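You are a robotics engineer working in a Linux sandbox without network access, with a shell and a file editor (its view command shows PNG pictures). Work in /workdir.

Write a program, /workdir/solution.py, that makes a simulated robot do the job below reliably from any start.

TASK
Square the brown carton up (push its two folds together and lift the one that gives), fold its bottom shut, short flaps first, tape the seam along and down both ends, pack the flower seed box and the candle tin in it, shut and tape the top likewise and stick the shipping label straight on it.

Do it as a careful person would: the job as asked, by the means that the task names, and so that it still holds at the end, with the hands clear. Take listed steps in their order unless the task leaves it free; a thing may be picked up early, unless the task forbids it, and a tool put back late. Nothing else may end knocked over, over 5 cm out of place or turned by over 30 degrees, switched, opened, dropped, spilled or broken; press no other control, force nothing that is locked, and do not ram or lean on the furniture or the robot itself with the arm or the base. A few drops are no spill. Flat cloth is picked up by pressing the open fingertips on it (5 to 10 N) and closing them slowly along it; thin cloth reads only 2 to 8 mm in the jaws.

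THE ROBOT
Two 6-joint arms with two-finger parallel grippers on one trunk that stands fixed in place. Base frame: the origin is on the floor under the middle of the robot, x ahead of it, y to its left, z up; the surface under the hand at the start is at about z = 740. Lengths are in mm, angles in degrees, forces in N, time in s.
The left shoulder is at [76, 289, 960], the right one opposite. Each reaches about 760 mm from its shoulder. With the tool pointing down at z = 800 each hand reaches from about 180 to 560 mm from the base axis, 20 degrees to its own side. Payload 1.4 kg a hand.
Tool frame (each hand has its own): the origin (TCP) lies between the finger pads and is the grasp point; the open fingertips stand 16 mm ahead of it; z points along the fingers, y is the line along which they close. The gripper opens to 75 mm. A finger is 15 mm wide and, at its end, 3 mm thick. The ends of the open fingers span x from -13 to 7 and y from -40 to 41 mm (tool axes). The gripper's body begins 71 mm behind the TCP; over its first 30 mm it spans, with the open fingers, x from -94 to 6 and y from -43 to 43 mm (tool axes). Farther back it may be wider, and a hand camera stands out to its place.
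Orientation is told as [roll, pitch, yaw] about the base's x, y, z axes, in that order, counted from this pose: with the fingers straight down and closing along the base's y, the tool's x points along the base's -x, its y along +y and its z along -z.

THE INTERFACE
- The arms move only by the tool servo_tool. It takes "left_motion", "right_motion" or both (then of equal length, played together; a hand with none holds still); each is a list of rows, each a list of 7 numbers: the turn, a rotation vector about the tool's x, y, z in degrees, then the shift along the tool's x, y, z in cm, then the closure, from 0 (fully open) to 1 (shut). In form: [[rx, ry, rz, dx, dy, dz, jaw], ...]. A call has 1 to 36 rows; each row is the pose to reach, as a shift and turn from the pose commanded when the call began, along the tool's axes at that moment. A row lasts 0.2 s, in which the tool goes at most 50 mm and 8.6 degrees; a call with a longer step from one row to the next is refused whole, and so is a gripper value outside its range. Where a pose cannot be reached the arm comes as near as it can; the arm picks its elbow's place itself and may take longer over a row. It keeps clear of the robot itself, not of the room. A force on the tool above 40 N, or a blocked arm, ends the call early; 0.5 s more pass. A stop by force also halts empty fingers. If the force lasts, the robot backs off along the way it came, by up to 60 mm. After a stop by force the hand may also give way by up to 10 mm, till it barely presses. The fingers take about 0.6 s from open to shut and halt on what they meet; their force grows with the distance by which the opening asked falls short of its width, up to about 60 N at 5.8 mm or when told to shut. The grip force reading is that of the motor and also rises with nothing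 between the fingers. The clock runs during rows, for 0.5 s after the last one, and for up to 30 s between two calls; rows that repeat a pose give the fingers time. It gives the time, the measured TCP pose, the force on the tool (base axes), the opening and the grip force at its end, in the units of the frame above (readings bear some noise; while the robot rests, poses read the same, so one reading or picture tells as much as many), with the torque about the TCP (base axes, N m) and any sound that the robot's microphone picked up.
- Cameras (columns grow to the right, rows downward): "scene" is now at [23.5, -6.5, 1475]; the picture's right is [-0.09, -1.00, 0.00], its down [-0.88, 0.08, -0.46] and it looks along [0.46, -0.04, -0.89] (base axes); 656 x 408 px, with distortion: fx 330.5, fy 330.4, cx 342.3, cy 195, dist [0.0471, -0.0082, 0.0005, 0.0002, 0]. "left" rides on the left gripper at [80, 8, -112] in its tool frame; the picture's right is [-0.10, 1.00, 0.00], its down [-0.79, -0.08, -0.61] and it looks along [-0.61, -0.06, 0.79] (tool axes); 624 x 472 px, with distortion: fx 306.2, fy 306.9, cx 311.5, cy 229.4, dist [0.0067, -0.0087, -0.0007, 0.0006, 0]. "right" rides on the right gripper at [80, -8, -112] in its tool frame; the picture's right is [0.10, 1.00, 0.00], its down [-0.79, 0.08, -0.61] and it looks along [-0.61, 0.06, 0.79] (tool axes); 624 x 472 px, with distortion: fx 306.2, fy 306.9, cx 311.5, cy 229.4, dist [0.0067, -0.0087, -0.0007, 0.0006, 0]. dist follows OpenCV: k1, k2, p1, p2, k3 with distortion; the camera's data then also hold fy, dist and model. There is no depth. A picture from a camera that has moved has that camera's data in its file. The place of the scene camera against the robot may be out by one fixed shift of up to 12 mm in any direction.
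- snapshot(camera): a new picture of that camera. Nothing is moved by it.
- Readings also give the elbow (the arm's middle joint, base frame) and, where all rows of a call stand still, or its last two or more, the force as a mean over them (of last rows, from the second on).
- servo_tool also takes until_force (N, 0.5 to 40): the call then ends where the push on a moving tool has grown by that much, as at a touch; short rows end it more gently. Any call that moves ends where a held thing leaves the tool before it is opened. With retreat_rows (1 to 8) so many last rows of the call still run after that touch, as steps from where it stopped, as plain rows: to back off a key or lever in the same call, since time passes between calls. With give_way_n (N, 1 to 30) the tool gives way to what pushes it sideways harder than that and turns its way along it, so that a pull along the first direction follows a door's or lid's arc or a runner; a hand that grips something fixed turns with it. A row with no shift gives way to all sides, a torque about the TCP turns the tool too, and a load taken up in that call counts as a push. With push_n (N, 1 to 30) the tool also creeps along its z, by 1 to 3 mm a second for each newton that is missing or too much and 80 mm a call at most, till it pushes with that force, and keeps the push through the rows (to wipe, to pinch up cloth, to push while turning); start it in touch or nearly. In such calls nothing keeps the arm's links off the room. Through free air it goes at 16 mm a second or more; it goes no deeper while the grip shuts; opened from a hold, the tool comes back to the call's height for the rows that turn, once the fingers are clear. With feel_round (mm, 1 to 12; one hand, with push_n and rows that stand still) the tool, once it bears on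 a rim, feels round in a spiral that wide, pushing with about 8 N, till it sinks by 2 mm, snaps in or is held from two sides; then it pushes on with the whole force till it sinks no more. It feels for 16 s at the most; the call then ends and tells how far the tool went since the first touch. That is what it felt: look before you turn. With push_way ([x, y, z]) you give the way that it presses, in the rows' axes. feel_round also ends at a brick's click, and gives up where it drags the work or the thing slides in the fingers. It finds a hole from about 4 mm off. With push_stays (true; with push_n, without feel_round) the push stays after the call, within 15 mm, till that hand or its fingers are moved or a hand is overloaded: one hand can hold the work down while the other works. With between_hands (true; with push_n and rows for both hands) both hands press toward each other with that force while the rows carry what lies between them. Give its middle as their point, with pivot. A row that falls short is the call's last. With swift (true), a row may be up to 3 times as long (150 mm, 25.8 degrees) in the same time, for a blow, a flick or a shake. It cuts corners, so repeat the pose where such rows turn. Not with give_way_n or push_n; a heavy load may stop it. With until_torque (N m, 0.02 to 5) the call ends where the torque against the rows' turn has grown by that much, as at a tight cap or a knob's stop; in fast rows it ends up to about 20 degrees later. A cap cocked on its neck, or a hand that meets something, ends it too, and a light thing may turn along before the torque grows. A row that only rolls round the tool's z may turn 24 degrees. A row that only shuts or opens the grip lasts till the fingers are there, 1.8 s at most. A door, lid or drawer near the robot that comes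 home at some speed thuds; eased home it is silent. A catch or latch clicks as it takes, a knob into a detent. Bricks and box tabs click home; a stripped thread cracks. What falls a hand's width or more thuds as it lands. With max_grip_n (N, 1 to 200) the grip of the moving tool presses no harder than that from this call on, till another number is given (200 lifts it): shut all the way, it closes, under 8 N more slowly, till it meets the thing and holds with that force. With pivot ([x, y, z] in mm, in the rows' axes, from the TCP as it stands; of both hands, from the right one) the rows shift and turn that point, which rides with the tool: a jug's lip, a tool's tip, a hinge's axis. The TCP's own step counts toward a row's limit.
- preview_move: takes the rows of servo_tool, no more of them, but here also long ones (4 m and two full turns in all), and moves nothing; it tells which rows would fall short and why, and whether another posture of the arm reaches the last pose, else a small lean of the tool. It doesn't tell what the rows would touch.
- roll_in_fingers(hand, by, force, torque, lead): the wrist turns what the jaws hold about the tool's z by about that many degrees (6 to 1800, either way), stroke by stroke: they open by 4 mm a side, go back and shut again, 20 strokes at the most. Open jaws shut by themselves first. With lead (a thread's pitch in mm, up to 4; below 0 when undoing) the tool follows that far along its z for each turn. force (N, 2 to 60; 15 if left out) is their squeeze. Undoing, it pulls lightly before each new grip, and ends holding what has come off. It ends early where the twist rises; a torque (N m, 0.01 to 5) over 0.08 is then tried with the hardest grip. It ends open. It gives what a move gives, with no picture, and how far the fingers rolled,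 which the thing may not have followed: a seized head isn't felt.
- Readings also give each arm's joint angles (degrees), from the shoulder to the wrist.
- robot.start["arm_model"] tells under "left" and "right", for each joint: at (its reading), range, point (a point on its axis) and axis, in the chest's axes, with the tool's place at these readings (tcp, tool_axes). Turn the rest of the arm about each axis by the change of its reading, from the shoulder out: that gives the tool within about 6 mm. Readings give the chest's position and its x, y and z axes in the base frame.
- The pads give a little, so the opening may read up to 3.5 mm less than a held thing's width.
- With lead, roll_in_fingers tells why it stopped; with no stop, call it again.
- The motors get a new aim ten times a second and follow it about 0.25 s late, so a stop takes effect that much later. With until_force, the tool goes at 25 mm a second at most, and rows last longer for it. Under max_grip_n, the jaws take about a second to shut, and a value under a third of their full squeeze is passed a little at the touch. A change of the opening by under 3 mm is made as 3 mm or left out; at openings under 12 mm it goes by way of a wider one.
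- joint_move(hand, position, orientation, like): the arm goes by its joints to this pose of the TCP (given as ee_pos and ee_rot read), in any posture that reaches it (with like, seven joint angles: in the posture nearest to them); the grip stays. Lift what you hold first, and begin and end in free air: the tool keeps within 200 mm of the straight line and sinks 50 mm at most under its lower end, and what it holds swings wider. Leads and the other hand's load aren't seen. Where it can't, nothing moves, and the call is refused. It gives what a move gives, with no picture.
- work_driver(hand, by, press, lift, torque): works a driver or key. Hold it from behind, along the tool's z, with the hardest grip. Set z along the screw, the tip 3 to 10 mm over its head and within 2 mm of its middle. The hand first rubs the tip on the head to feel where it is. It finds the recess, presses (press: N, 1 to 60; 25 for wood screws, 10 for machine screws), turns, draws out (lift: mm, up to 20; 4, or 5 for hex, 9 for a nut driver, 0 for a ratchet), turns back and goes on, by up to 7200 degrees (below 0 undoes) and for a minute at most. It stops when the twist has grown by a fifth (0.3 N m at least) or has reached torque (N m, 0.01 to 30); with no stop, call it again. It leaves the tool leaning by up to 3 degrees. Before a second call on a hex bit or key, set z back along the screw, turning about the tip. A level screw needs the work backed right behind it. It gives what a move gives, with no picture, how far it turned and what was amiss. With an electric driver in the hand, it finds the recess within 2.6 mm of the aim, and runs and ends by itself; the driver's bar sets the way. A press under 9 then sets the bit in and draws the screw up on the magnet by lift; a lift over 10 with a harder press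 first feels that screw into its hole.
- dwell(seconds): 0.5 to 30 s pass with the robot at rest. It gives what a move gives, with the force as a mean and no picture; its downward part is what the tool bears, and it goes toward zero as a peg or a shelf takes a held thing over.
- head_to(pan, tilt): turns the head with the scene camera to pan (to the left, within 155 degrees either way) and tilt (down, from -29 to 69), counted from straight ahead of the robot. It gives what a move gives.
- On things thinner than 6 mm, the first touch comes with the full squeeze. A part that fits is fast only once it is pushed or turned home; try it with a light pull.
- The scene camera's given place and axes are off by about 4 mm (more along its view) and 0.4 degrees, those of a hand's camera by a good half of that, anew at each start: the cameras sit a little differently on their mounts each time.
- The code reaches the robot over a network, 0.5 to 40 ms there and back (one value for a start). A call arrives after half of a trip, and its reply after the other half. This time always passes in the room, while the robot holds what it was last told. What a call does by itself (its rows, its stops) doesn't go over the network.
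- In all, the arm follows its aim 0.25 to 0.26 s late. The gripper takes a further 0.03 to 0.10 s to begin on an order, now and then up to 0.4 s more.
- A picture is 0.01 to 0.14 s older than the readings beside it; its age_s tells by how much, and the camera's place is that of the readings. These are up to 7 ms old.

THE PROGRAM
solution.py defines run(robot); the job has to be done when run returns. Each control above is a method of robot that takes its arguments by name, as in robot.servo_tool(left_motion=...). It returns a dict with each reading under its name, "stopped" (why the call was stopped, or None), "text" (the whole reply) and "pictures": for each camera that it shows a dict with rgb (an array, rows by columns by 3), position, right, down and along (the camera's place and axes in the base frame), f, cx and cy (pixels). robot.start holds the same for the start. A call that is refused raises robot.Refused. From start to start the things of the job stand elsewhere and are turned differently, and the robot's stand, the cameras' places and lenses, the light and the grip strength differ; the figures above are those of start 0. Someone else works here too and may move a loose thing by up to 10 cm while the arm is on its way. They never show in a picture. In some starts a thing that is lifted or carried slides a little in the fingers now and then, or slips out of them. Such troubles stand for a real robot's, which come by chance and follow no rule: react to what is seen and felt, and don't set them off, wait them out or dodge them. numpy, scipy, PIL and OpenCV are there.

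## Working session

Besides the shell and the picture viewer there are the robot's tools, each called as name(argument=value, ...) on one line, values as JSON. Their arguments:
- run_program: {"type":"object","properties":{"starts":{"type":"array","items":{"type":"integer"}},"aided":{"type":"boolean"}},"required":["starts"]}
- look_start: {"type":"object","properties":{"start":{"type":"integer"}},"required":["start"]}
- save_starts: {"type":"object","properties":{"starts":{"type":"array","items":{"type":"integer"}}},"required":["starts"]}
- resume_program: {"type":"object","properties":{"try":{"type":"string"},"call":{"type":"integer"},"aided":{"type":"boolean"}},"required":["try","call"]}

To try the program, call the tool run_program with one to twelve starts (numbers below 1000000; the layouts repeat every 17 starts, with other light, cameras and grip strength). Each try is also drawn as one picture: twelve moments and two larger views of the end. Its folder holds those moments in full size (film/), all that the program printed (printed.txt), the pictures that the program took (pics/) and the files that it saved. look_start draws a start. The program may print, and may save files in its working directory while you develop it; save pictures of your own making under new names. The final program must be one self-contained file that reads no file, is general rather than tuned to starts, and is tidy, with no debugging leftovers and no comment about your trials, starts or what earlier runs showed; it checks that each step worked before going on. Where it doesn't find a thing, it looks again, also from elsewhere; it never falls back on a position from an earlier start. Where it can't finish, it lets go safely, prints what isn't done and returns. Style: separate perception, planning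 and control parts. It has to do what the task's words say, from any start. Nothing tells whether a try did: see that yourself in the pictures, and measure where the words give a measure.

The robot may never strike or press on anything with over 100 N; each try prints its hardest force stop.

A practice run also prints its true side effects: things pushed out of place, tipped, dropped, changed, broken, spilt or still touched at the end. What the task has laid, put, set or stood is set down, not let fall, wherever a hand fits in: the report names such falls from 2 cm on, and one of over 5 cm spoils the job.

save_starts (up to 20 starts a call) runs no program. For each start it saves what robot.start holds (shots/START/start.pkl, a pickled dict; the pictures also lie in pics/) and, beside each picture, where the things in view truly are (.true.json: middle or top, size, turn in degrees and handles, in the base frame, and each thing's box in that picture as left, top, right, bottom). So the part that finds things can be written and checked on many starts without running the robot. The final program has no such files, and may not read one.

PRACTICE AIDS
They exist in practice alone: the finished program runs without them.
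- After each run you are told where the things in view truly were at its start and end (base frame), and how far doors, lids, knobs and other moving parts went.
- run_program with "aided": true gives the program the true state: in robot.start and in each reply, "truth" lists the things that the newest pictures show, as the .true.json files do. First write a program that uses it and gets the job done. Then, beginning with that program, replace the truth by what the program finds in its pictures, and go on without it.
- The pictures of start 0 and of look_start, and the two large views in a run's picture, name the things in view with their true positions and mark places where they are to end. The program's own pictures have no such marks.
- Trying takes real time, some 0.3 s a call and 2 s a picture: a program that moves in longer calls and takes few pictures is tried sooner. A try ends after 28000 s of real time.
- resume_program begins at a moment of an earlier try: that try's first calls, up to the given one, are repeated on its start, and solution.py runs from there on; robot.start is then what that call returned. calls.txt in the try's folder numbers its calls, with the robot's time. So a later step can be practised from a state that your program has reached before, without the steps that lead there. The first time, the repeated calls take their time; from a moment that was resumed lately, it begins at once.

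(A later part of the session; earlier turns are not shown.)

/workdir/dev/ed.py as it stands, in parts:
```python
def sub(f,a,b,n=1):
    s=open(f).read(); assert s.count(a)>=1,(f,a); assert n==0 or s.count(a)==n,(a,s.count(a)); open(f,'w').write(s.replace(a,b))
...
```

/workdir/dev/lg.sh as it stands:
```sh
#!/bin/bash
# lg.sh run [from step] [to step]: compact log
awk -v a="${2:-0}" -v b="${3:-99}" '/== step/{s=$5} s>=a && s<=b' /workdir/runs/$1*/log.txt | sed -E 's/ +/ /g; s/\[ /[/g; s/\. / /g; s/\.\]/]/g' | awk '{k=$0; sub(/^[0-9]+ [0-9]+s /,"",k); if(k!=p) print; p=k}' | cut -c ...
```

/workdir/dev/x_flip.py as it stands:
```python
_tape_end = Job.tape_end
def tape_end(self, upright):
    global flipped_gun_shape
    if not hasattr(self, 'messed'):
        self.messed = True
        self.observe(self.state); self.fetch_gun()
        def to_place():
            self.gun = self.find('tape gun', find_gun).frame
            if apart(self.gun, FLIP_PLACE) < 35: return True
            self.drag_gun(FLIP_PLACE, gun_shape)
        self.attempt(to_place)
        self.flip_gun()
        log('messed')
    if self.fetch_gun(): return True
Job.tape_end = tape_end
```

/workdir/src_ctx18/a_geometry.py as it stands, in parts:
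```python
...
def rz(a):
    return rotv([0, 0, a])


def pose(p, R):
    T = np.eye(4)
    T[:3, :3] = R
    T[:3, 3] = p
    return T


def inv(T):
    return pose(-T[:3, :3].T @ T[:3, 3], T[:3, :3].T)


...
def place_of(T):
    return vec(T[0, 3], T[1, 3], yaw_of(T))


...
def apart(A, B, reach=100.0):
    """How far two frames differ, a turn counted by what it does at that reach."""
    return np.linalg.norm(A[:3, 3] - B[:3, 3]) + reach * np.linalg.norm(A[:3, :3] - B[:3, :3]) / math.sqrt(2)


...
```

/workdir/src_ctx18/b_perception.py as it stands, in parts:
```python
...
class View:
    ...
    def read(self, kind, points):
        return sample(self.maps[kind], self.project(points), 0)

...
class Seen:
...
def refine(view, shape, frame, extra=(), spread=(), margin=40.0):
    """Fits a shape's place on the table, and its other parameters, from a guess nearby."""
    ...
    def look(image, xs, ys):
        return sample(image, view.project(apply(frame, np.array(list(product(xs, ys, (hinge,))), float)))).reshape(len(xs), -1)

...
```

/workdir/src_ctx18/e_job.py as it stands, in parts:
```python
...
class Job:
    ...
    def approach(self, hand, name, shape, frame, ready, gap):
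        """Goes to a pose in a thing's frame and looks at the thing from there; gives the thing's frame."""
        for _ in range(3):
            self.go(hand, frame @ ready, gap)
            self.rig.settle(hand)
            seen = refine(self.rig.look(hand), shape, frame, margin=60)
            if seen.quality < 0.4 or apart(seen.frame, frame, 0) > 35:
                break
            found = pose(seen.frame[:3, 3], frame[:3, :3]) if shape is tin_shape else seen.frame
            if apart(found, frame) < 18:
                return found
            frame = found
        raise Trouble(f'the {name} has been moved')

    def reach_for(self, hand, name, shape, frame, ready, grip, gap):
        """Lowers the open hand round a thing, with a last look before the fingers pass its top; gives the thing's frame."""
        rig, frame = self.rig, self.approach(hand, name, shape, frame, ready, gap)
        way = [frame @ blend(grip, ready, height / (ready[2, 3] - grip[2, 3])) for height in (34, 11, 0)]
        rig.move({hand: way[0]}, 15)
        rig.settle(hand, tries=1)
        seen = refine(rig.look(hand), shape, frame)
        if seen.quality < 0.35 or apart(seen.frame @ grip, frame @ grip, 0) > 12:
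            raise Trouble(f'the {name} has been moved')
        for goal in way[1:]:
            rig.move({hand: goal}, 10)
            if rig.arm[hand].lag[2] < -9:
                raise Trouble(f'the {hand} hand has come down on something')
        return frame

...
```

```bash
cd /workdir && sed -n 615,1068p src/e_job.py
```

```text
    # Shutting an end.

    @property
    def leans(self):
        """How far the two long flaps were last seen to lean in."""
        return [angle if abs(angle) > 7 else 0.0 for angle in self.carton.extra[2:]]

    def relocate(self, place, within=22):
        """Tells whether the carton is at a place; if not, takes it there, aiming past it once it has fallen short."""
        start = self.carton.frame
        place = facing(place, yaw_of(start))
        off = apart(start, place)
        if off < within + 6 * np.clip(self.nudges - 1, 0, 4):
            self.nudges = 0
            return True
        goal = blend(start, place, 1 + min(self.nudges, 1) * 14 / off)
        self.slide(goal) if min(self.leans) > STANDING else self.lead(goal)
        self.nudges += 1
        return False

    def lead(self, place):
        """Leads the carton over the table by a standing flap."""
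        rig, tall = self.rig, [*self.tall, *BODY]
        grips = flap_grips(self.state == 'upright', self.leans)
        hand, grip, way = plan_lead(rig.arm, self.carton.frame, place, grips, tall, self.at_table())
        self.go(hand, off_flap(rig.arm[hand], way[0] @ grip, tall), 35)
        rig.settle(hand)
        self.confirm()
        rig.move({hand: way[0] @ grip}, 15)
        if not 1.5 < rig.grip(hand, 15) < 7:
            raise Trouble('the flap is not between the fingers')
        self.draw(hand, way)

    def draw(self, hand, way):
        """Takes the carton along a way by the flap that the hand holds, and lets go."""
        rig, arm = self.rig, self.rig.arm[hand]
        self.carton.frame = way[-1]
        rig.play({hand: list(way @ inv(way[0]) @ arm.goal)})
        self.leave_flap(hand)

    def slide(self, goal):
        """Slides the carton by its folded long flaps; untaped, they press on the fingers by their own spring."""
        rig, start = self.rig, facing(self.carton.frame, yaw_of(goal))
        hand, hold = plan_slide(rig.arm, start, goal, SHUT_TOP[self.state == 'upright'], [*self.tall, *BODY])
        self.go(hand, shift(0, 0, 75) @ start @ hold, OPENING)
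        rig.settle(hand)
        self.confirm()
        down = np.interp(min(self.leans), (58, 75), (0, -9)) * Z
        rig.move({hand: start @ hold}, 8)
        rig.press(**{hand: down})
        rig.press(**{hand: down + 3 * (goal[:3, 3] - start[:3, 3]) / max(apart(goal, start, 0), 30)})
        rig.move({hand: goal @ hold}, 8, 3)
        rig.move({hand: shift(0, 0, 6) @ goal @ hold}, rows=4, push={hand: 0 * Z})
        self.carton.frame = goal
        rig.move({hand: shift(0, 0, 75) @ goal @ hold}, 15)

    def bend(self, fold, **roles):
        """Pushes flaps over step by step, harder where a hand stays behind; gives the angle at which they stuck, if they did."""
        rig = self.rig
        fold.roles.update(roles)
        pushing = [hand for hand in HANDS if fold.roles[hand] == 'push']
        for mark in (-8, 0):
            rig.move({hand: fold.at(hand, mark) for hand in HANDS}, 12, rows=2, gaps={hand: fold.gap(hand, mark) for hand in HANDS},
                     push=fold.balanced(dict.fromkeys(pushing, 0 * Z)))
        pushes = {hand: (4.5 if fold.short else 7) * fold.way(hand, 0) for hand in pushing}
        for begin, end in zip(fold.marks, fold.marks[1:]):
            marks = np.linspace(begin, end, int((end - begin) / 5) + 1)[1:]
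            ways = {hand: fold.way(hand, end) for hand in pushing}
            pushes = {hand: rotv(SIDE[hand] * (end - begin) * fold.frame[:3, 0]) @ pushes[hand] for hand in pushing}
            paths, gaps = ({hand: [part(hand, mark) for mark in marks] for hand in HANDS} for part in (fold.at, fold.gap))
            rig.play(paths, gaps, fold.balanced(pushes))
            rig.insist(ways, 9 if fold.short or end < 30 else 12, fold.balanced)
            pushes = {hand: rig.arm[hand].push for hand in pushing}
            behind = max(rig.arm[hand].lag @ ways[hand] for hand in pushing)
            if behind > (22 if end > 150 else 14):
                back = {hand: fold.at(hand, min(end - behind, 35)) for hand in HANDS}
                rig.move(back, 8, rows=5, gaps=dict.fromkeys(pushing, 35), push=dict.fromkeys(HANDS, 0 * Z))
                rig.move({hand: shift(0, 0, 50 if hand in pushing else 75) @ back[hand] for hand in HANDS}, 12)
                return end - behind

    def fold(self, short, upright, leans):
        """Folds the short flaps together or the long ones in turn, and holds them a while, as the creases set slowly.

        Tells whether it did, and how far the flaps should lean now.
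        """
        rig = self.rig
        fold, plain = Folding(self.carton.frame, short, upright, leans), Folding(self.carton.frame, short, upright)
        for hand in HANDS[::-1]:
            self.go(hand, fold.ready(hand), fold.gap(hand, -15))
        rig.settle(*HANDS, tries=1)
        self.confirm()
        rig.move({hand: fold.at(hand, -12) for hand in HANDS})
        rig.settle(*HANDS)
        second, first = sorted(HANDS, key=fold.leans.get)
        for roles in [{}] if short else [{second: 'back'}, {first: 'hold', second: 'push'}]:
            stuck = self.bend(fold, **roles)
            if stuck is not None:
                return False, [max(0.6 * (fold.touch(hand, stuck)[0] - 8), fold.leans[hand]) for hand in HANDS]
        rig.dwell(20 if short else 6)
        rig.play({hand: [plain.at(hand, mark) for mark in np.linspace(fold.marks[-1], 70, 9)[1:]] for hand in HANDS},
                 dict.fromkeys(HANDS, 10), dict.fromkeys(HANDS, 0 * Z))
        rig.move({hand: plain.ready(hand) for hand in HANDS}, 20)
        return True, (70, 70) if short else (48, 48)

    def fold_end(self, upright):
        self.observe('upright' if upright else 'inverted')
        if self.flaps[0] and abs(yaw_of(self.carton.frame)) < 45:
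            self.carton.extra[2:] = long_flap_angles(self.overview(), self.carton, upright)
        places = self.places
        across, along = (places.top_across, places.top_along) if upright else (places.bottom_across, places.bottom_along)
        if min(self.flaps) > 45 and min(self.leans) > 35:
            self.short_leans, self.strips = (0, 0), 0
            return True
        if not self.flaps[0]:
            if self.relocate(across):
                done, self.short_leans = self.fold(True, upright, np.minimum(self.short_leans, 70))
                self.flaps = (88 * done, 0, 0)
        elif self.relocate(along):
            _, leans = self.fold(False, upright, self.leans)
            self.flaps = (88, *leans) if max(leans) > 10 else (0, 0, 0)
        return False

    def gun_stop(self):
        """The place beside the carton where the gun is turned upright and level again."""
        return on_table(390, self.carton.frame[1, 3] - 250, 0)

    def gun_ease(self, frames):
        lifted = shift(0, 0, 35) @ np.array(frames) @ GUN_GRIP
        return comfort(self.rig.right, lifted, GUN_IN_HAND, [*self.tall, *self.carton_blocks(), *BODY])

    def gun_way(self):
        """Hand poses that carry the gun level and low from its place toward the carton."""
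        frames = np.array([self.gun_home, *line(self.gun_home, self.gun_stop(), 12, 2)])
        ease = self.gun_ease(frames)
        return list(shift(0, 0, 35) @ frames[:1 + np.argmax(np.r_[ease[1:] < min(ease[0], 6) - 1, True])] @ self.holding['right'][1])

    def handy_near(self, gun):
        """The frame next to this one in which the gun is easiest to take."""
        steps = np.array(list(product((-18, 0, 18), (-18, 0, 18), range(-16, 17, 8))), float)
        frames = [on_table(*(place_of(gun) + step)) for step in steps]
        return frames[np.argmax(np.minimum(self.gun_ease(frames), 14) - 0.1 * np.linalg.norm(steps, axis=1))]

    def drag_gun(self, goal, shape):
        """Drags the gun by its handle toward a frame, as far as one grip allows."""
        rig = self.rig
        frames = np.array([self.gun @ OVER_GUN, self.gun, *line(self.gun, goal, 8, 3)])
        ease = {hand: comfort(arm, frames @ HANDLE_GRIPS[:, None], hand_balls(55), [*self.tall, *self.carton_blocks(), *BODY])
                for hand, arm in rig.arm.items()}
        least = {hand: np.minimum.accumulate(ease[hand].clip(max=14), 1) for hand in HANDS}
        worth = {hand: least[hand].clip(min=0).mean(1) - 20 * np.abs(HANDLE_GRIPS[:, 2, 1]) for hand in HANDS}
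        hand = max(HANDS[::-1], key=lambda hand: worth[hand].max())
        i = worth[hand].argmax()
        grip, way = HANDLE_GRIPS[i], frames[2:][least[hand][i, 2:] > 2]
        if not len(way):
            raise OutOfReach('the tape gun is out of reach')
        self.grip_gun(hand, grip, shape)
        rig.move({hand: way[-1] @ grip}, 8, 3)
        rig.insist({hand: unit(rig.arm[hand].lag)}, 8)
        rig.press(2, **{hand: 0 * Z})
        rig.jaws(hand, 55)
        rig.move({hand: way[-1] @ OVER_GUN @ grip}, 20)

    def flip_gun(self):
        """Lifts the flipped gun by the end of its handle till it hangs, and lays it down on its other side."""
        self.grip_gun('right', FLIP_GRIP, flipped_gun_shape)
        self.rig.move(dict(right=FLIP_WAY), 12, 3)
        self.rig.jaws('right', 55)
        self.rig.move(dict(right=shift(0, 0, 80) @ FLIP_WAY[-1]), 20)

    def right_gun(self):
        """Tells whether the gun lies so that it can be taken for taping; if not, drags it toward that or turns it over."""
        seen = self.find('tape gun', find_gun)
        self.gun, (flipped,) = seen.frame, seen.extra
        if self.gun_home is None:
            self.gun_home = self.handy_near(self.gun)
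        if flipped:
            self.flip_gun() if apart(self.gun, FLIP_PLACE) < 35 else self.drag_gun(FLIP_PLACE, flipped_gun_shape)
            return False
        handy = self.gun_ease(self.gun) > min(self.gun_ease(self.gun_home) - 3, 10) - np.clip(self.drags - 1, 0, 2) * 2
        if handy and self.gun[1, 3] < max(self.places.bottom_along[1, 3] - 220, self.gun_home[1, 3] + 25):
            self.drags = 0
            return True
        self.drags += 1
        self.drag_gun(self.gun_home, gun_shape)
        return False

    def fetch_gun(self):
        """Tells whether the gun is ready to be taken. Where it is hidden or hemmed in, the carton makes room."""
        try:
            return self.right_gun()
        except (NotSeen, OutOfReach):
            if self.relocate(self.places.aside):
                raise
            return False

    def grip_gun(self, hand, grip, shape):
        rig, in_view = self.rig, shape if grip[0, 2] > 0 else handle_shape
        self.gun = self.reach_for(hand, 'tape gun', in_view, self.gun, OVER_GUN @ grip, grip, 55)
        rig.settle(hand, tries=1)
        if not 12 < rig.grip(hand, 18) < 36:
            raise Trouble('the tape gun is not between the fingers')

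    def take_gun(self):
        rig = self.rig
        self.grip_gun('right', GUN_GRIP, gun_shape)
        rig.grip('right', 200)
        self.holding['right'] = None, GUN_GRIP
        back = inv(GUN_GRIP)
        rig.right.carry(carried_balls(GUN_GRIP, GUN_BALLS), (*apply(back, (20, -5, 28)), 4.3), apply(back, ROLLER))
        rig.move(dict(right=shift(0, 0, 35) @ self.gun @ GUN_GRIP), 7)
        rig.come_to_rest()
        if rig.right.lag[2] < -10:
            self.set_gun_down(self.gun)
            raise Trouble('the tape gun turns in the fingers')

    def set_gun_down(self, frame):
        rig, goal = self.rig, frame @ self.holding['right'][1]
        rig.move(dict(right=shift(0, 0, -1) @ goal), 5)
        rig.right.carry()
        rig.move(dict(right=goal), rows=2)
        self.release('right', 45)
        self.gun = frame
        rig.move(dict(right=shift(0, 0, 80) @ goal), 20)

    def carry_gun(self, way):
        """Joins a low way at its nearest pose and follows it."""
        rig = self.rig
        first = np.argmin([apart(rig.right.goal, T) for T in way])
        obstacles = [TABLE_TOP, *self.tall, *feeder_blocks(self.feeder), *self.carton_blocks()]
        rig.travel('right', way[first], obstacles, gentle=True)
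        rig.play(dict(right=way[first:]))

    def put_gun_back(self):
        self.carry_gun(self.gun_way()[::-1])
        if self.rig.right.lag[2] > -6:
            self.rig.settle('right')
        self.set_gun_down(self.gun_home)

    def stow_gun(self):
        """Tells whether the gun lies in its place; if not, brings it there."""
        if self.fetch_gun():
            if apart(self.gun, self.gun_home) < 25:
                return True
            self.take_gun()
            self.put_gun_back()
        return False

    def placed_for_tape(self, upright):
        """Tells whether the carton stands where the gun has room behind it; if not, slides it there."""
        place = self.places.top_along if upright else self.places.bottom_along
        behind = [taping_key_poses(facing(frame, 0), upright)['right'][:2] for frame in (self.carton.frame, place)]
        here, there = comfort(self.rig.right, np.array(behind), GUN_IN_HAND, self.fixtures()).min(1)
        return self.relocate(place, 32 if here > min(there, 5) - 4 else 10)

    def tape_end(self, upright):
        self.observe('upright' if upright else 'inverted')
        carton, empty = facing(self.carton.frame, 0), self.overview()
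        laid = tape_length(empty, carton, SHUT_TOP[upright]) if self.strips and np.mean(self.carton.extra[2:]) > 70 else 0
        if laid > LONG + 35:
            self.gun_stowed = self.attempt(self.stow_gun)
            return True
        if self.strips > 3:
            raise Trouble('the tape does not hold')
        if not self.fetch_gun() or not self.placed_for_tape(upright):
            return False
        self.take_gun()
        self.carry_gun(self.gun_way())
        taping = Taping(self.rig, carton, upright, [LOW_THINGS, *self.tall], laid)
        taping.start(empty)
        self.holding['right'] = None, taping.grip
        self.confirm()
        self.strips += 1
        self.flaps = (88, 75, 75)
        taping.lay(NEAR_SLOPE - 4 * (laid > LONG))
        self.flaps = (88, 90, 90)
        self.put_gun_back()
        return False

    # Turning the carton over.

    def tumble(self):
        """Lifts the carton's near end between a pad of each hand, so that it swings onto the far one."""
        rig, carton = self.rig, facing(self.carton.frame, 0)
        for hand in HANDS[::-1]:
            self.go(hand, pads(carton, -88, 195, 55, 18)[hand], OPENING)
        rig.move(pads(carton, *TUMBLE[0], 12), 15)
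        rig.settle(*HANDS)
        self.confirm()
        rig.move(pads(carton, *TUMBLE[0], -2), rows=3)
        rig.move(pads(carton, *TUMBLE[0]), rows=4, push={hand: -4 * side * carton[:3, 1] for hand, side in SIDE.items()})
        for where in TUMBLE[1:]:
            rig.move(pads(carton, *where), 8, 3)
        self.state, self.carton.frame = 'tumbled', carton @ shift(35, 0, 0)
        rig.move(pads(carton, 25, 198, 80, 3), rows=4, push=dict(left=0 * Z, right=0 * Z))
        rig.move(pads(carton, 25, 205, 80, 15), 10)
        rig.move(pads(carton, 15, 260, 70, 30), 20)

    def turn_over(self):
        """The carton on its end has nearly the outline of one that is bottom up; the tape on its top tells them apart."""
        self.flaps = (0, 0, 0) if self.state == 'upright' else (88, 90, 90)
        if self.state == 'tumbled':
            seam = facing(self.fit_carton(self.overview(), 'inverted').frame, 0)
            self.state = 'inverted' if tape_length(self.overview(), seam, SHUT_TOP[False]) > LONG - 30 else 'tumbled'
        state = self.observe('upright', 'tumbled') if self.state == 'upright' else self.observe(self.state)
        if state == 'inverted':
            self.tumble()
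        elif state == 'tumbled':
            middle, place = self.places.bottom_along, self.places.top_across
            self.tip_up(middle, CLOSED_END, LONG + CARD / 2)
            self.state = 'upright'
            self.draw('right', carton_way(middle, place, self.at_table()))
        return state == 'upright'

    # The label.

    def room_for_label(self):
        """The nearest place for the carton at which it is not in the way of the hand that takes the label."""
        carton = facing(self.carton.frame, 0)

        def worth(aside):
            frame = shift(0, aside, 0) @ carton
            short = shift(0, -20 * np.sign(aside), 0) @ frame
            ease = min(plan_label(self.rig.arm, self.feeder, place, self.tall)[0] for place in (frame, short))
            return ease + min(carton_room([frame], self.fixtures()) - 15, 0) - 0.01 * abs(aside) - 6 * bool(aside)

        return shift(0, max((0, *range(-150, -29, 20), *range(30, 211, 20)), key=worth), 0) @ carton

    def take_label(self):
        """Pinches the label where it overhangs its feeder and peels it off."""
        rig = self.rig
        self.feeder = self.find('shipping label', find_feeder, 0.6).frame
        place = self.room_for_label()
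        if apart(place, self.carton.frame, 0) > 1:
            return self.slide(place)
        _, hand, style = plan_label(rig.arm, self.feeder, place, self.tall)
        ready = label_pose(BASE, -90, FEEDER_TOP + 75, 45, style)
        self.feeder = self.approach(hand, 'shipping label', feeder_shape, self.feeder, ready, 26)
        edge = find_label(rig.look(hand), self.feeder) @ shift(-57, 0, FEEDER_TOP)
        rig.move({hand: [label_pose(edge, -42, 30, 34, style), label_pose(edge, -40, 6, 28, style)]}, 20)
        rig.creep(hand, [label_pose(edge, x, 5, 27, style) for x in (-32, -24, -16, -9, 0)])
        if abs(rig.arm[hand].lag[2]) > 7 or rig.grip(hand, 15) > 3.5:
            rig.jaws(hand, 26)
            rig.move({hand: label_pose(edge, -30, 7, 30, style)}, 8)
            raise Trouble('the fingers have missed the label')
        rig.move({hand: [label_pose(edge, x, z, 30, style) for x, z in PEEL]}, 6)
        rig.arm[hand].carry(np.array([(0, 0, 60, 45.0)]))
        self.label_hand, self.label_pressed = (hand, style), False
        self.rest[hand] = label_pose(on_table(420, place[1, 3] + 330 * SIDE[hand], 0), 0, 240, 30, style)
        stayed = refine(self.overview(), label_shape(FEEDER_TOP), self.feeder)
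        if stayed.quality > 0.7 and apart(stayed.frame, self.feeder) < 40:
            self.label_gone(hand)
            raise Trouble('the label has not come off its feeder')

    def label_gone(self, hand):
        self.rig.arm[hand].carry()
        self.rest, self.label_hand = dict(PARK), None

    def dab(self, hand, label, meanwhile=lambda: None):
        """Presses the label down point by point; something else may be done while the first point is pinned."""
        rig = self.rig
        points, _ = dab_poses(rig.arm[hand], label, self.tall)
        rig.travel(hand, shift(0, 0, 40) @ points[0], self.in_transit(), 0)
        rig.settle(hand)
        for i, point in enumerate(points):
            rig.move({hand: [shift(0, 0, 20) @ point, point]}, 10)
            rig.press(**{hand: -5 * Z})
            if i == 0:
                meanwhile()
            rig.press(2, **{hand: 0 * Z})
            rig.move({hand: shift(0, 0, 20) @ point}, 12)
        self.label_pressed = True

    def lay_label(self):
        """Lowers the hanging label onto the top; the other hand pins it while the first lets go."""
        rig = self.rig
        hand, style = self.label_hand
        spot = label_spot(self.carton.frame, hand)
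        over = spot @ shift(-49, 0, 0)

        def let_go():
            rig.jaws(hand, 14)
            rig.move({hand: [label_pose(over, x, z, 30, style) for x, z in ((-10, 16), (-20, 15), (-35, 18))]}, 5)
            rig.move({hand: shift(-10, 60 * SIDE[hand], 35) @ rig.arm[hand].goal}, 12)
            self.park(hand)

        self.go(hand, label_pose(over, 0, 95, 30, style), gentle=True)
        rig.settle(hand)
        self.confirm()
        rig.move({hand: label_pose(over, 0, 17, 30, style)}, 6)
        self.label_gone(hand)
        self.dab(OTHER[hand], spot, let_go)

    def label(self):
        self.observe('upright')
        carton = facing(self.carton.frame, 0)
        guesses = [carton @ shift(x, y, 0) for x in range(-40, 41, 10) for y in range(-50, 51, 10)]
        stuck = search(self.overview(), label_shape(SHUT_TOP[True]), guesses)
        x, y, yaw = place_of(inv(carton) @ stuck.frame)
        if stuck.quality < 0.5 or abs(x) > 70 or abs(y) > 60:
            self.lay_label() if self.label_hand else self.take_label()
            return False
        if not self.label_pressed:
            self.dab('left' if stuck.frame[1, 3] > 0 else 'right', carton @ shift(x, y, SHUT_TOP[True]))
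            return False
        if abs(wrap(yaw, 180)) > 8:
            print('the label is not straight')
        return True

    # Getting out of trouble.

    def withdraw(self):
        """Lifts the hands clear of the work and sets down what they hold."""
        rig = self.rig
        for hand, arm in rig.arm.items():
            if hand in self.holding and (arm.width < 8 or not arm.gripping):
                self.release(hand, OPENING)
            if apart(arm.pose, self.rest[hand]) > 60:
                arm.goal, arm.push, arm.trim = arm.pose, np.zeros(3), np.zeros(6)
                keep = hand in self.holding or self.rest[hand] is not PARK[hand]
                rig.move({hand: arm.pose}, rows=4, gaps=None if keep else {hand: max(arm.gap, min(arm.width + 12, OPENING))})
                rig.move({hand: shift(0, 0, 50) @ arm.goal @ shift(0, 0, -30)}, 15)
        for hand, (item, _) in list(self.holding.items()):
            self.put_down(hand) if item else self.put_gun_back()
        self.view = None
        self.park()

    def attempt(self, step):
        troubles = 0
        for _ in range(14):
            try:
                if step():
                    return True
            except Trouble as trouble:
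                print('trouble:', trouble)
                troubles += 1
                for _ in range(3):
                    try:
                        self.withdraw()
                        break
                    except Trouble as more:
                        print('trouble:', more)
                if troubles > 4:
                    break
        return False


def run(robot):
    job = Job(robot)
    steps = job.steps()
    for i, (_, step) in enumerate(steps):
        if not job.attempt(step):
            print('not done:', '; '.join(name for name, _ in steps[i:]))
            return
    print('done' if job.gun_stowed else 'done, but the tape gun is not back in its place')
```

```bash
cd /workdir && grep -n "FLIP\|HANDLE_GRIPS\|GUN_GRIP\|OVER_GUN\|def gun_\|def slid_grip" src/c_planning.py && sed -n '/^ROLLER/,/^def taping_key/p' src/c_planning.py | head -90; grep -n "def gun_shape" -A48 src/b_perception.py; grep -n "def find_gun" -A25 src/b_perception.py; cat tmp/t.py
```

```text
95:def gun_blocks(frame):
411:GUN_GRIP = pose((-52, -16.5, 22), dipped(0, 55))
412:OVER_GUN = shift(-18, 0, 78)
413:HANDLE_GRIPS = np.array([pose((x, -16.5, 24 + abs(roll) / 6), rx(roll) @ dipped(heading, pitch)) for roll in (0, 10, -10, 22, -22, 34, -34)
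418:FLIP_PLACE, FLIP_GRIP = on_table(400, -490, 149), pose((-120, -16.5, 25), dipped(180, 70))
419:FLIP_WAY = [FLIP_PLACE @ pose((x, -16.5, z), dipped(180, pitch)) for x, z, pitch in (
429:GUN_IN_HAND = np.vstack([hand_balls(21), carried_balls(GUN_GRIP, GUN_BALLS)])
432:def gun_pose(carton, grip, x, z, slope, y=0.0):
439:def slid_grip(grip, aside):
473:    return dict(right=[gun_pose(carton, GUN_GRIP, x, top + z, slope) for x, z, slope in right],
182:def gun_shape():
183-    """The tape gun on its side, x from the handle to the roller."""
184-    handle, roll = corners((-153, -27, 16), (-25, -6, 42)), cylinder(39, 8, 54.5, 5, 53)
185-    return dict(thing=[handle, roll, cylinder(*ROLLER[:2], 12, 2, 54)], card=[roll],
186-                green=[handle, cylinder(39, 8, 33, 53, 54)])
187-
188-
189-def handle_shape():
190-    return {kind: gun_shape()[kind][:1] for kind in ('thing', 'green')}
191-
192-
193-def flipped_gun_shape():
194-    """The tape gun turned over about its handle, so that its side plate is on top."""
195-    handle, roll, roller = (apply(pose((0, -33, 56), rx(180)), solid) for solid in gun_shape()['thing'])
196-    plate = np.array([(x, y, z) for x, y in ((-40, 2), (-40, -54), (68, -49), (147, 26)) for z in (54, 56)], float)
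197-    return dict(thing=[handle, roll, roller, plate], green=[handle.clip(max=(-42, 99, 99))], grey=[plate], card=[roll[roll[:, 1] < -70]])
198-
199-
200-def label_shape(height):
201-    return lambda: dict(pale=[corners((-57, -38, height), (57, 38, height))])
202-
203-
204-def feeder_shape():
205-    """The label on its feeder, in the label's frame; it overhangs toward -x."""
206-    return dict(pale=label_shape(FEEDER_TOP)()['pale'], thing=[corners((-33, -60, 0), (85, 60, FEEDER_TOP))],
207-                dark=[corners((-30, side * 41, FEEDER_TOP), (85, side * 60, FEEDER_TOP)) for side in (-1, 1)])
208-
209-
210-class Match:
211-    """Scores a shape against a part of a picture."""
212-
213-    def __init__(self, view, shape, frame, margin):
214-        self.view = view
215-        layers = shape()
216-        points = apply(frame, np.vstack([solid for solids in layers.values() for solid in solids]))
217-        px = view.project(np.vstack([points + margin * d for d in (X, -X, Y, -Y)]))
218-        size = vec(*view.warm.shape[::-1])
219-        self.low = np.clip(px.min(0), 0, size - 8)
220-        span = np.clip(px.max(0), self.low + 7, size - 1) - self.low
221-        self.zoom = min(4.0, 420 / span.max())
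222-        warp = np.c_[self.zoom * np.eye(2), -self.zoom * self.low]
223-        size = tuple(int(n) for n in span * self.zoom)
224-        self.maps = {kind: cv2.warpAffine(view.maps[kind], warp, size) for kind in layers}
225-
226-    def masks(self, layers, frame):
227-        for kind, solids in layers.items():
228-            mask = np.zeros(self.maps[kind].shape, np.uint8)
229-            px = (self.view.project(apply(frame, np.vstack(solids))) - self.low) * self.zoom * 16
230-            for outline in np.split(px.clip(-1e6, 1e6).astype(np.int32), np.cumsum([len(s) for s in solids[:-1]])):
363:def find_gun(view):
364-    """The tape gun; its one other parameter tells whether it is flipped."""
365-    cores, handles = (around(view.blobs('green', height, 35), 6, 6, range(-180, 180, 6)) for height in (54, 35))
366-    seen = search(view, gun_shape, [frame @ shift(-39, -8, 0) for frame in cores])
367-    other = search(view, flipped_gun_shape, [frame @ shift(97, 16.5, 0) for frame in handles])
368-    best = max(seen, other, key=lambda fit: fit.quality)
369-    return Seen(best.frame, (best is other,), best.quality)
370-
371-
372-def find_spare_roll(view):
373-    return search(view, spare_roll_shape, around([p for p in view.blobs('card', 24, 30) if p[0] < 600 and p[1] > 150], 30, 10, [0]))
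374-
375-
376-def find_printer_roll(view):
377-    return search(view, printer_roll_shape, around([p for p in view.blobs('pale', 30, 20) if p[1] > 150], 60, 10, [0]))
378-
379-
380-def find_feeder(view):
381-    yaws = range(-60, 61, 12)
382-    guesses = around(view.blobs('dark', 60, 40), 60, 10, yaws) + around(view.blobs('pale', FEEDER_TOP, 40), 20, 10, yaws)
383-    return search(view, feeder_shape, guesses)
384-
385-
386-def find_label(view, feeder):
387-    """The feeder's frame as a hand's camera sees it from near by; the label's size tells its height."""
388-    def shape(rise):
exec(open('/workdir/dev/off.py').read())
job=loadjob('129_start164/state10.pkl'); j0=loadjob('129_start164/state0.pkl'); a=job.rig.right
mount=inv(j0.rig.right.reading) @ View(loadpic('/workdir/runs/129_start164/pics/000_right.png'),'right').told
for n in (567,571,575,579):
    v=View(loadpic(f'/workdir/runs/132_start164/pics/{n}_right.png'),'right'); v.tool=v.told@inv(mount); v.T=job.rig.calibration.camera(v); v.hide(arm_solids(a.model,a.told.ik(v.tool)+a.offset,55,NOTHING,True))
    print(n,[(place_of(s.frame),round(s.quality,2)) for s in (refine(v,sh,on_table(540,-585,37.5),margin=60) for sh in (handle_shape,lambda:dict(green=handle_shape()['green'])))])
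```

```bash
cd /workdir && cat dev/ed.py && grep -n "^def refine" -A28 src/b_perception.py && sed -n 405,445p src/c_planning.py && grep -n "class Seen" -A10 src/b_perception.py
```

```text
def sub(f,a,b,n=1):
    s=open(f).read(); assert s.count(a)>=1,(f,a); assert n==0 or s.count(a)==n,(a,s.count(a)); open(f,'w').write(s.replace(a,b))
def between(f,a,b,new):
    s=open(f).read(); i=s.index(a); j=s.index(b,i+1); open(f,'w').write(s[:i]+new+s[j:])
A,B,C,D,E=['/workdir/src/'+x for x in ('a_geometry.py','b_perception.py','c_planning.py','d_control.py','e_job.py')]
W='/workdir/dev/wrap.py'
260:def refine(view, shape, frame, extra=(), spread=(), margin=40.0):
261-    """Fits a shape's place on the table, and its other parameters, from a guess nearby."""
262-    start, scale = np.r_[0.0, 0.0, 0.0, extra], np.r_[8.0, 8.0, 5.0, spread]
263-    match = Match(view, lambda: shape(*extra), frame, margin)
264-    fixed = shape(*extra)
265-    weight = 0.001 * max(match.score(fixed, frame), 1.0)
266-
267-    def state(y):
268-        x = start + y * scale
269-        return shape(*x[3:]) if len(extra) else fixed, frame @ pose((x[0], x[1], 0), rz(x[2]))
270-
271-    y = np.zeros(len(start))
272-    for width in (1.5, -0.5):
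273-        y = minimize(lambda y: weight * (y[3:] @ y[3:]) - match.score(*state(y)), y, method='Nelder-Mead',
274-                     options=dict(initial_simplex=y + np.vstack([0 * y, width * np.eye(len(y))]),
275-                                  xatol=0.03, fatol=np.inf, maxfev=60 * len(y))).x
276-    return Seen(state(y)[1], (start + y * scale)[3:], match.quality(*state(y)), match.score(*state(y)) / match.zoom ** 2)
277-
278-
279-def probes(solids):
280-    """Points spread through convex solids."""
281-    points = []
282-    for solid in solids:
283-        outer = solid[::len(solid) // 8]
284-        between = (outer + np.roll(outer, 3, 0)) / 2
285-        points += [solid.mean(0) + share * (p - solid.mean(0)) for p, share in ((outer, 0.85), (outer, 0.45), (between, 0.8))]
286-    return np.vstack(points)
287-
288-
    return {hand: pad(carton, (x, side * (78.3 + out), z), pitch @ rz(-side * 42) @ aim(X, -Z), side * OPENING / 2)
            for hand, side in SIDE.items()}


TUMBLE = ((-88, 115, 35), (-88, 140, 38), (-88, 180, 48), (-88, 220, 62), (-80, 245, 75), (-20, 235, 80), (25, 210, 80), (25, 197, 80))

GUN_GRIP = pose((-52, -16.5, 22), dipped(0, 55))
OVER_GUN = shift(-18, 0, 78)
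HANDLE_GRIPS = np.array([pose((x, -16.5, 24 + abs(roll) / 6), rx(roll) @ dipped(heading, pitch)) for roll in (0, 10, -10, 22, -22, 34, -34)
                         for x, heading, pitch in [*product((-60, -95, -130), (0,), (55, 70, 40, 85)), (-115, 180, 70), (-115, 180, 85)]])
GUN_BALLS = np.array([(x, -16.5, 29, 18) for x in (-140, -115, -90)] + [(105, -30, 29, 32), (141, -51, 15, 16), (141, -51, 43, 16)]
                     + [(39 + 30 * sincos(a)[0], 8 + 30 * sincos(a)[1], 29, 34) for a in range(0, 360, 60)], float)

FLIP_PLACE, FLIP_GRIP = on_table(400, -490, 149), pose((-120, -16.5, 25), dipped(180, 70))
FLIP_WAY = [FLIP_PLACE @ pose((x, -16.5, z), dipped(180, pitch)) for x, z, pitch in (
    (-130, 150, 60), (-150, 285, 50), (-170, 300, 35), (-145, 268, 38), (-85, 258, 45), (-25, 232, 50), (35, 185, 55), (85, 105, 60),
    (103, 26, 65))]


def carried_balls(grip, balls):
    """Balls given in a thing's frame, in the frame of the tool that holds it with this grip."""
    return np.c_[apply(inv(grip), balls[:, :3]), balls[:, 3]]


GUN_IN_HAND = np.vstack([hand_balls(21), carried_balls(GUN_GRIP, GUN_BALLS)])


def gun_pose(carton, grip, x, z, slope, y=0.0):
    """The gun upright in the plane of the seam, its roller at (x, y, z) and its handle sloping up toward the robot.
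    At its steepest it is swung a little, so that its side plate clears the carton's edge."""
    R = rz(-0.75 * max(slope - FAR_SLOPE, 0)) @ ry(slope) @ rx(90)
    return carton @ pose(vec(x, y, z) - R @ ROLLER, R) @ grip


def slid_grip(grip, aside):
    """The grip that explains a roller which is that far to the side, by a small shift and a turn in the fingers."""
    slide = np.clip(aside / 2, -6, 6)
    turn = pose((0, 0, 0), ry(-math.degrees((aside - slide) / (ROLLER[0] - grip[0, 3]))))
    return inv(shift(*grip[:3, 3] + slide * Z) @ turn @ shift(*-grip[:3, 3])) @ grip


253:class Seen:
254-    """A shape as it was found: its frame, its other parameters, how well it fits and how many pixels it explains."""
255-
256-    def __init__(self, frame, extra, quality, pixels=0.0):
257-        self.frame, self.extra, self.quality, self.pixels = frame, extra, quality, pixels
258-
259-
260-def refine(view, shape, frame, extra=(), spread=(), margin=40.0):
261-    """Fits a shape's place on the table, and its other parameters, from a guess nearby."""
262-    start, scale = np.r_[0.0, 0.0, 0.0, extra], np.r_[8.0, 8.0, 5.0, spread]
263-    match = Match(view, lambda: shape(*extra), frame, margin)
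```

```bash
cd /workdir && python3 - <<'E'
exec(open('dev/ed.py').read())
sub(B,'''def probes(solids):''','''def refit(view, shape, frame, margin=40.0):
    """As refine, but keeps what a shape does not tell: the turn of the round tin, the place along a handle."""
    seen = refine(view, shape, frame, margin=margin)
    x, y, yaw = place_of(inv(frame) @ seen.frame)
    seen.frame = frame @ pose((0 if shape is handle_shape else x, y, 0), rz(0 if shape is tin_shape else yaw))
    return seen


def probes(solids):''')
sub(E,'''            seen = refine(self.rig.look(hand), shape, frame, margin=60)
            if seen.quality < 0.4 or apart(seen.frame, frame, 0) > 35:
                break
            found = pose(seen.frame[:3, 3], frame[:3, :3]) if shape is tin_shape else seen.frame
            if apart(found, frame) < 18:
                return found
            frame = found
''','''            seen = refit(self.rig.look(hand), shape, frame, 60)
            if seen.quality < 0.4 or apart(seen.frame, frame, 0) > 35:
                break
            if apart(seen.frame, frame) < 18:
                return seen.frame
            frame = seen.frame
''')
sub(E,'''        seen = refine(rig.look(hand), shape, frame)
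        if seen.quality < 0.35''','''        seen = refit(rig.look(hand), shape, frame)
        if seen.quality < 0.35''')
E
grep -n "def place_of" -A4 src/a_geometry.py; grep -n "def apart" -A6 src/a_geometry.py; awk 'length>140{print FILENAME": "FNR}' src/*.py; dev/mk.sh 11 "" 129_start164/state10.pkl dev/x_flip.py
```

```text
108:def place_of(T):
109-    return vec(T[0, 3], T[1, 3], yaw_of(T))
110-
111-
112-def facing(T, yaw, period=180):
117:def apart(A, B, reach=100.0):
118-    """How far two frames differ, a turn counted by what it does at that reach."""
119-    return np.linalg.norm(A[:3, 3] - B[:3, 3]) + reach * np.linalg.norm(A[:3, :3] - B[:3, :3]) / math.sqrt(2)
120-
121-
122-def nudge(T, six):
123-    return T @ pose(six[:3], rotv(six[3:]))
```

resume_program(try="129_start164", call=484)

```text
start 164: the program ran to its end; ended at 733 s after 184 calls; force stops 0; side effects: wo gun on the floor; picture: runs/133_start164/film.png
truly, at the start (base frame, mm): brown carton middle [413.0, -253.0, 742.0], turned -72.0 degrees; flower seed box middle [419.0, -30.0, 760.0], turned -161.0 degrees; brown carton inside top [371.0, -267.0, 818.0], turned -72.0 degrees; candle tin middle [368.0, 119.0, 761.0], turned -63.0 degrees; shipping label middle [528.0, 145.0, 815.0], turned -112.0 degrees; brown carton left wall middle [402.0, -220.0, 748.0], turned to 2.0 degrees (shut 90.0, open 0.0); brown carton left bottom flap middle [321.0, -247.0, 748.0], turned to 0.0 degrees (shut 90.0, open 0.0); brown carton front bottom flap middle [329.0, -281.0, 742.0], turned to 0.0 degrees (shut 90.0, open 0.0); brown carton left top flap middle [482.0, -193.0, 748.0], turned to 0.0 degrees (shut 90.0, open 0.0); brown carton front top flap middle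 [497.0, -225.0, 742.0], turned to 0.0 degrees (shut 90.0, open 0.0); spare tape roll middle [435.0, 305.0, 764.0], turned -90.0 degrees; brown carton back wall middle [460.0, -395.0, 751.0], turned to 178.0 degrees (shut 90.0, open 0.0); brown carton back bottom flap middle [376.0, -424.0, 751.0], turned to 0.0 degrees (shut 90.0, open 0.0); brown carton back top flap middle [545.0, -367.0, 751.0], turned to 0.0 degrees (shut 90.0, open 0.0); label feeder middle [552.0, 136.0, 777.0], turned -112.0 degrees; spare printer roll middle [655.0, 275.0, 780.0], turned -90.0 degrees
truly, at the end (base frame, mm): brown carton middle [368.0, 51.0, 866.0], turned -174.0 degrees; flower seed box middle [340.0, 241.0, 760.0], turned 81.0 degrees; brown carton inside top [376.0, -25.0, 911.0], turned -174.0 degrees; candle tin middle [305.0, 357.0, 761.0], turned -89.0 degrees; shipping label middle [528.0, 145.0, 815.0], turned -112.0 degrees; brown carton front bottom flap middle [371.0, 23.0, 943.0], turned to 47.6 degrees (shut 90.0, open 0.0); spare tape roll middle [435.0, 305.0, 764.0], turned -90.0 degrees; brown carton right bottom flap middle [300.0, -35.0, 914.0], turned to 89.4 degrees (shut 90.0, open 0.0); brown carton right wall middle [262.0, -38.0, 866.0], turned to 87.4 degrees (shut 90.0, open 0.0); brown carton front top flap middle [368.0, 50.0, 778.0], turned to 1.3 degrees (shut 90.0, open 0.0); brown carton left bottom flap middle [446.0, -16.0, 914.0], turned to 89.0 degrees (shut 90.0, open 0.0); brown carton right top flap middle [262.0, -37.0, 782.0], turned to -0.1 degrees (shut 90.0, open 0.0); brown carton back bottom flap middle [375.0, -72.0, 940.0], turned to 53.3 degrees (shut 90.0, open 0.0); label feeder middle [552.0, 136.0, 777.0], turned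 -112.0 degrees
truly, parts that move: brown carton left wall turns from 90 (shut) to 0 (open) degrees: 2 at the start, 2 to 2 on the way, 2 at the end; brown carton left bottom flap turns from 90 (shut) to 0 (open) degrees: 0 at the start, 0 to 89.1 on the way, 89 at the end; brown carton front bottom flap turns from 90 (shut) to 0 (open) degrees: 0 at the start, 0 to 67.4 on the way, 47.6 at the end; brown carton left top flap turns from 90 (shut) to 0 (open) degrees: 0 at the start, 0 to 0 on the way, -0 at the end; brown carton front top flap turns from 90 (shut) to 0 (open) degrees: 0 at the start, 0 to 3 on the way, 1.3 at the end; brown carton back wall turns from 90 (shut) to 0 (open) degrees: 178 at the start, 178 to 178 on the way, 178 at the end; brown carton back bottom flap turns from 90 (shut) to 0 (open) degrees: 0 at the start, 0 to 77.4 on the way, 53.3 at the end; brown carton back top flap turns from 90 (shut) to 0 (open) degrees: 0 at the start, 0 to 1.9 on the way, 1.9 at the end
[10:484] trouble: the tape gun is not to be seen
trouble: the tape gun is not to be seen
trouble: the tape gun is not to be seen
trouble: the tape gun is not to be seen
trouble: the tape gun is not to be seen
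not done: tape the bottom
```

```bash
cd /workdir && dev/lg.sh 133 0 400 | cut -c1-200 | head -90; ls runs/133_start164/pics | head -60
```

```text
484 559s == step 10 tape the bottom
485 559s find carton [427.9 -138.9 0.4] [89 79 47 54] q0.89
485 559s find tape gun [570.9 -599.5 12.5] [0] q0.70
487 564s held_up -1,4,-7
493 567s approach right tape gun [574.9 -596 12.8]
507 578s grip right 22.2 17.1 1,-1,3
511 581s insist 1N 3/0,2,3
519 589s held_up 1,1,2
520 589s find tape gun [536.9 -584.5 37.6] [0] q0.71
522 594s held_up 1,0,-1
524 595s approach right tape gun [536.5 -584 36.7]
538 605s grip right 32.4 14.6 -2,2,-1
548 616s insist 1N 2/1,-2,1
556 624s held_up 1,1,0
557 624s find tape gun [404.2 -485.3 146.2] [0] q0.65
559 627s held_up -3,1,1
563 629s approach right tape gun [405.5 -483.4 145 ]
575 638s grip right 21.8 16.7 2,-2,4
581 654s HEARD thud
583 656s messed
585 658s held_up -2,-1,2
597 671s held_up 1,0,3
604 674s refit q0.89 d1
618 692s held_up 1,-2,0
628 700s !! trouble: the tape gun is not to be seen
668 733s !! not done: tape the bottom
526_scene.json
526_scene.png
527_scene.json
527_scene.png
535_right.json
535_right.png
541_right.json
541_right.png
563_scene.json
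563_scene.png
567_right.json
567_right.png
573_right.json
573_right.png
601_scene.json
601_scene.png
607_right.json
607_right.png
613_right.json
613_right.png
631_scene.json
631_scene.png
633_scene.json
633_scene.png
635_scene.json
635_scene.png
637_scene.json
637_scene.png
639_scene.json
639_scene.png
649_scene.json
649_scene.png
664_scene.json
664_scene.png
666_scene.json
666_scene.png
668_scene.json
668_scene.png
670_scene.json
670_scene.png
672_scene.json
672_scene.png
674_scene.json
674_scene.png
676_scene.json
676_scene.png
678_scene.json
678_scene.png
680_scene.json
680_scene.png
682_scene.json
682_scene.png
684_scene.json
684_scene.png
686_scene.json
686_scene.png
688_scene.json
688_scene.png
690_scene.json
690_scene.png
```

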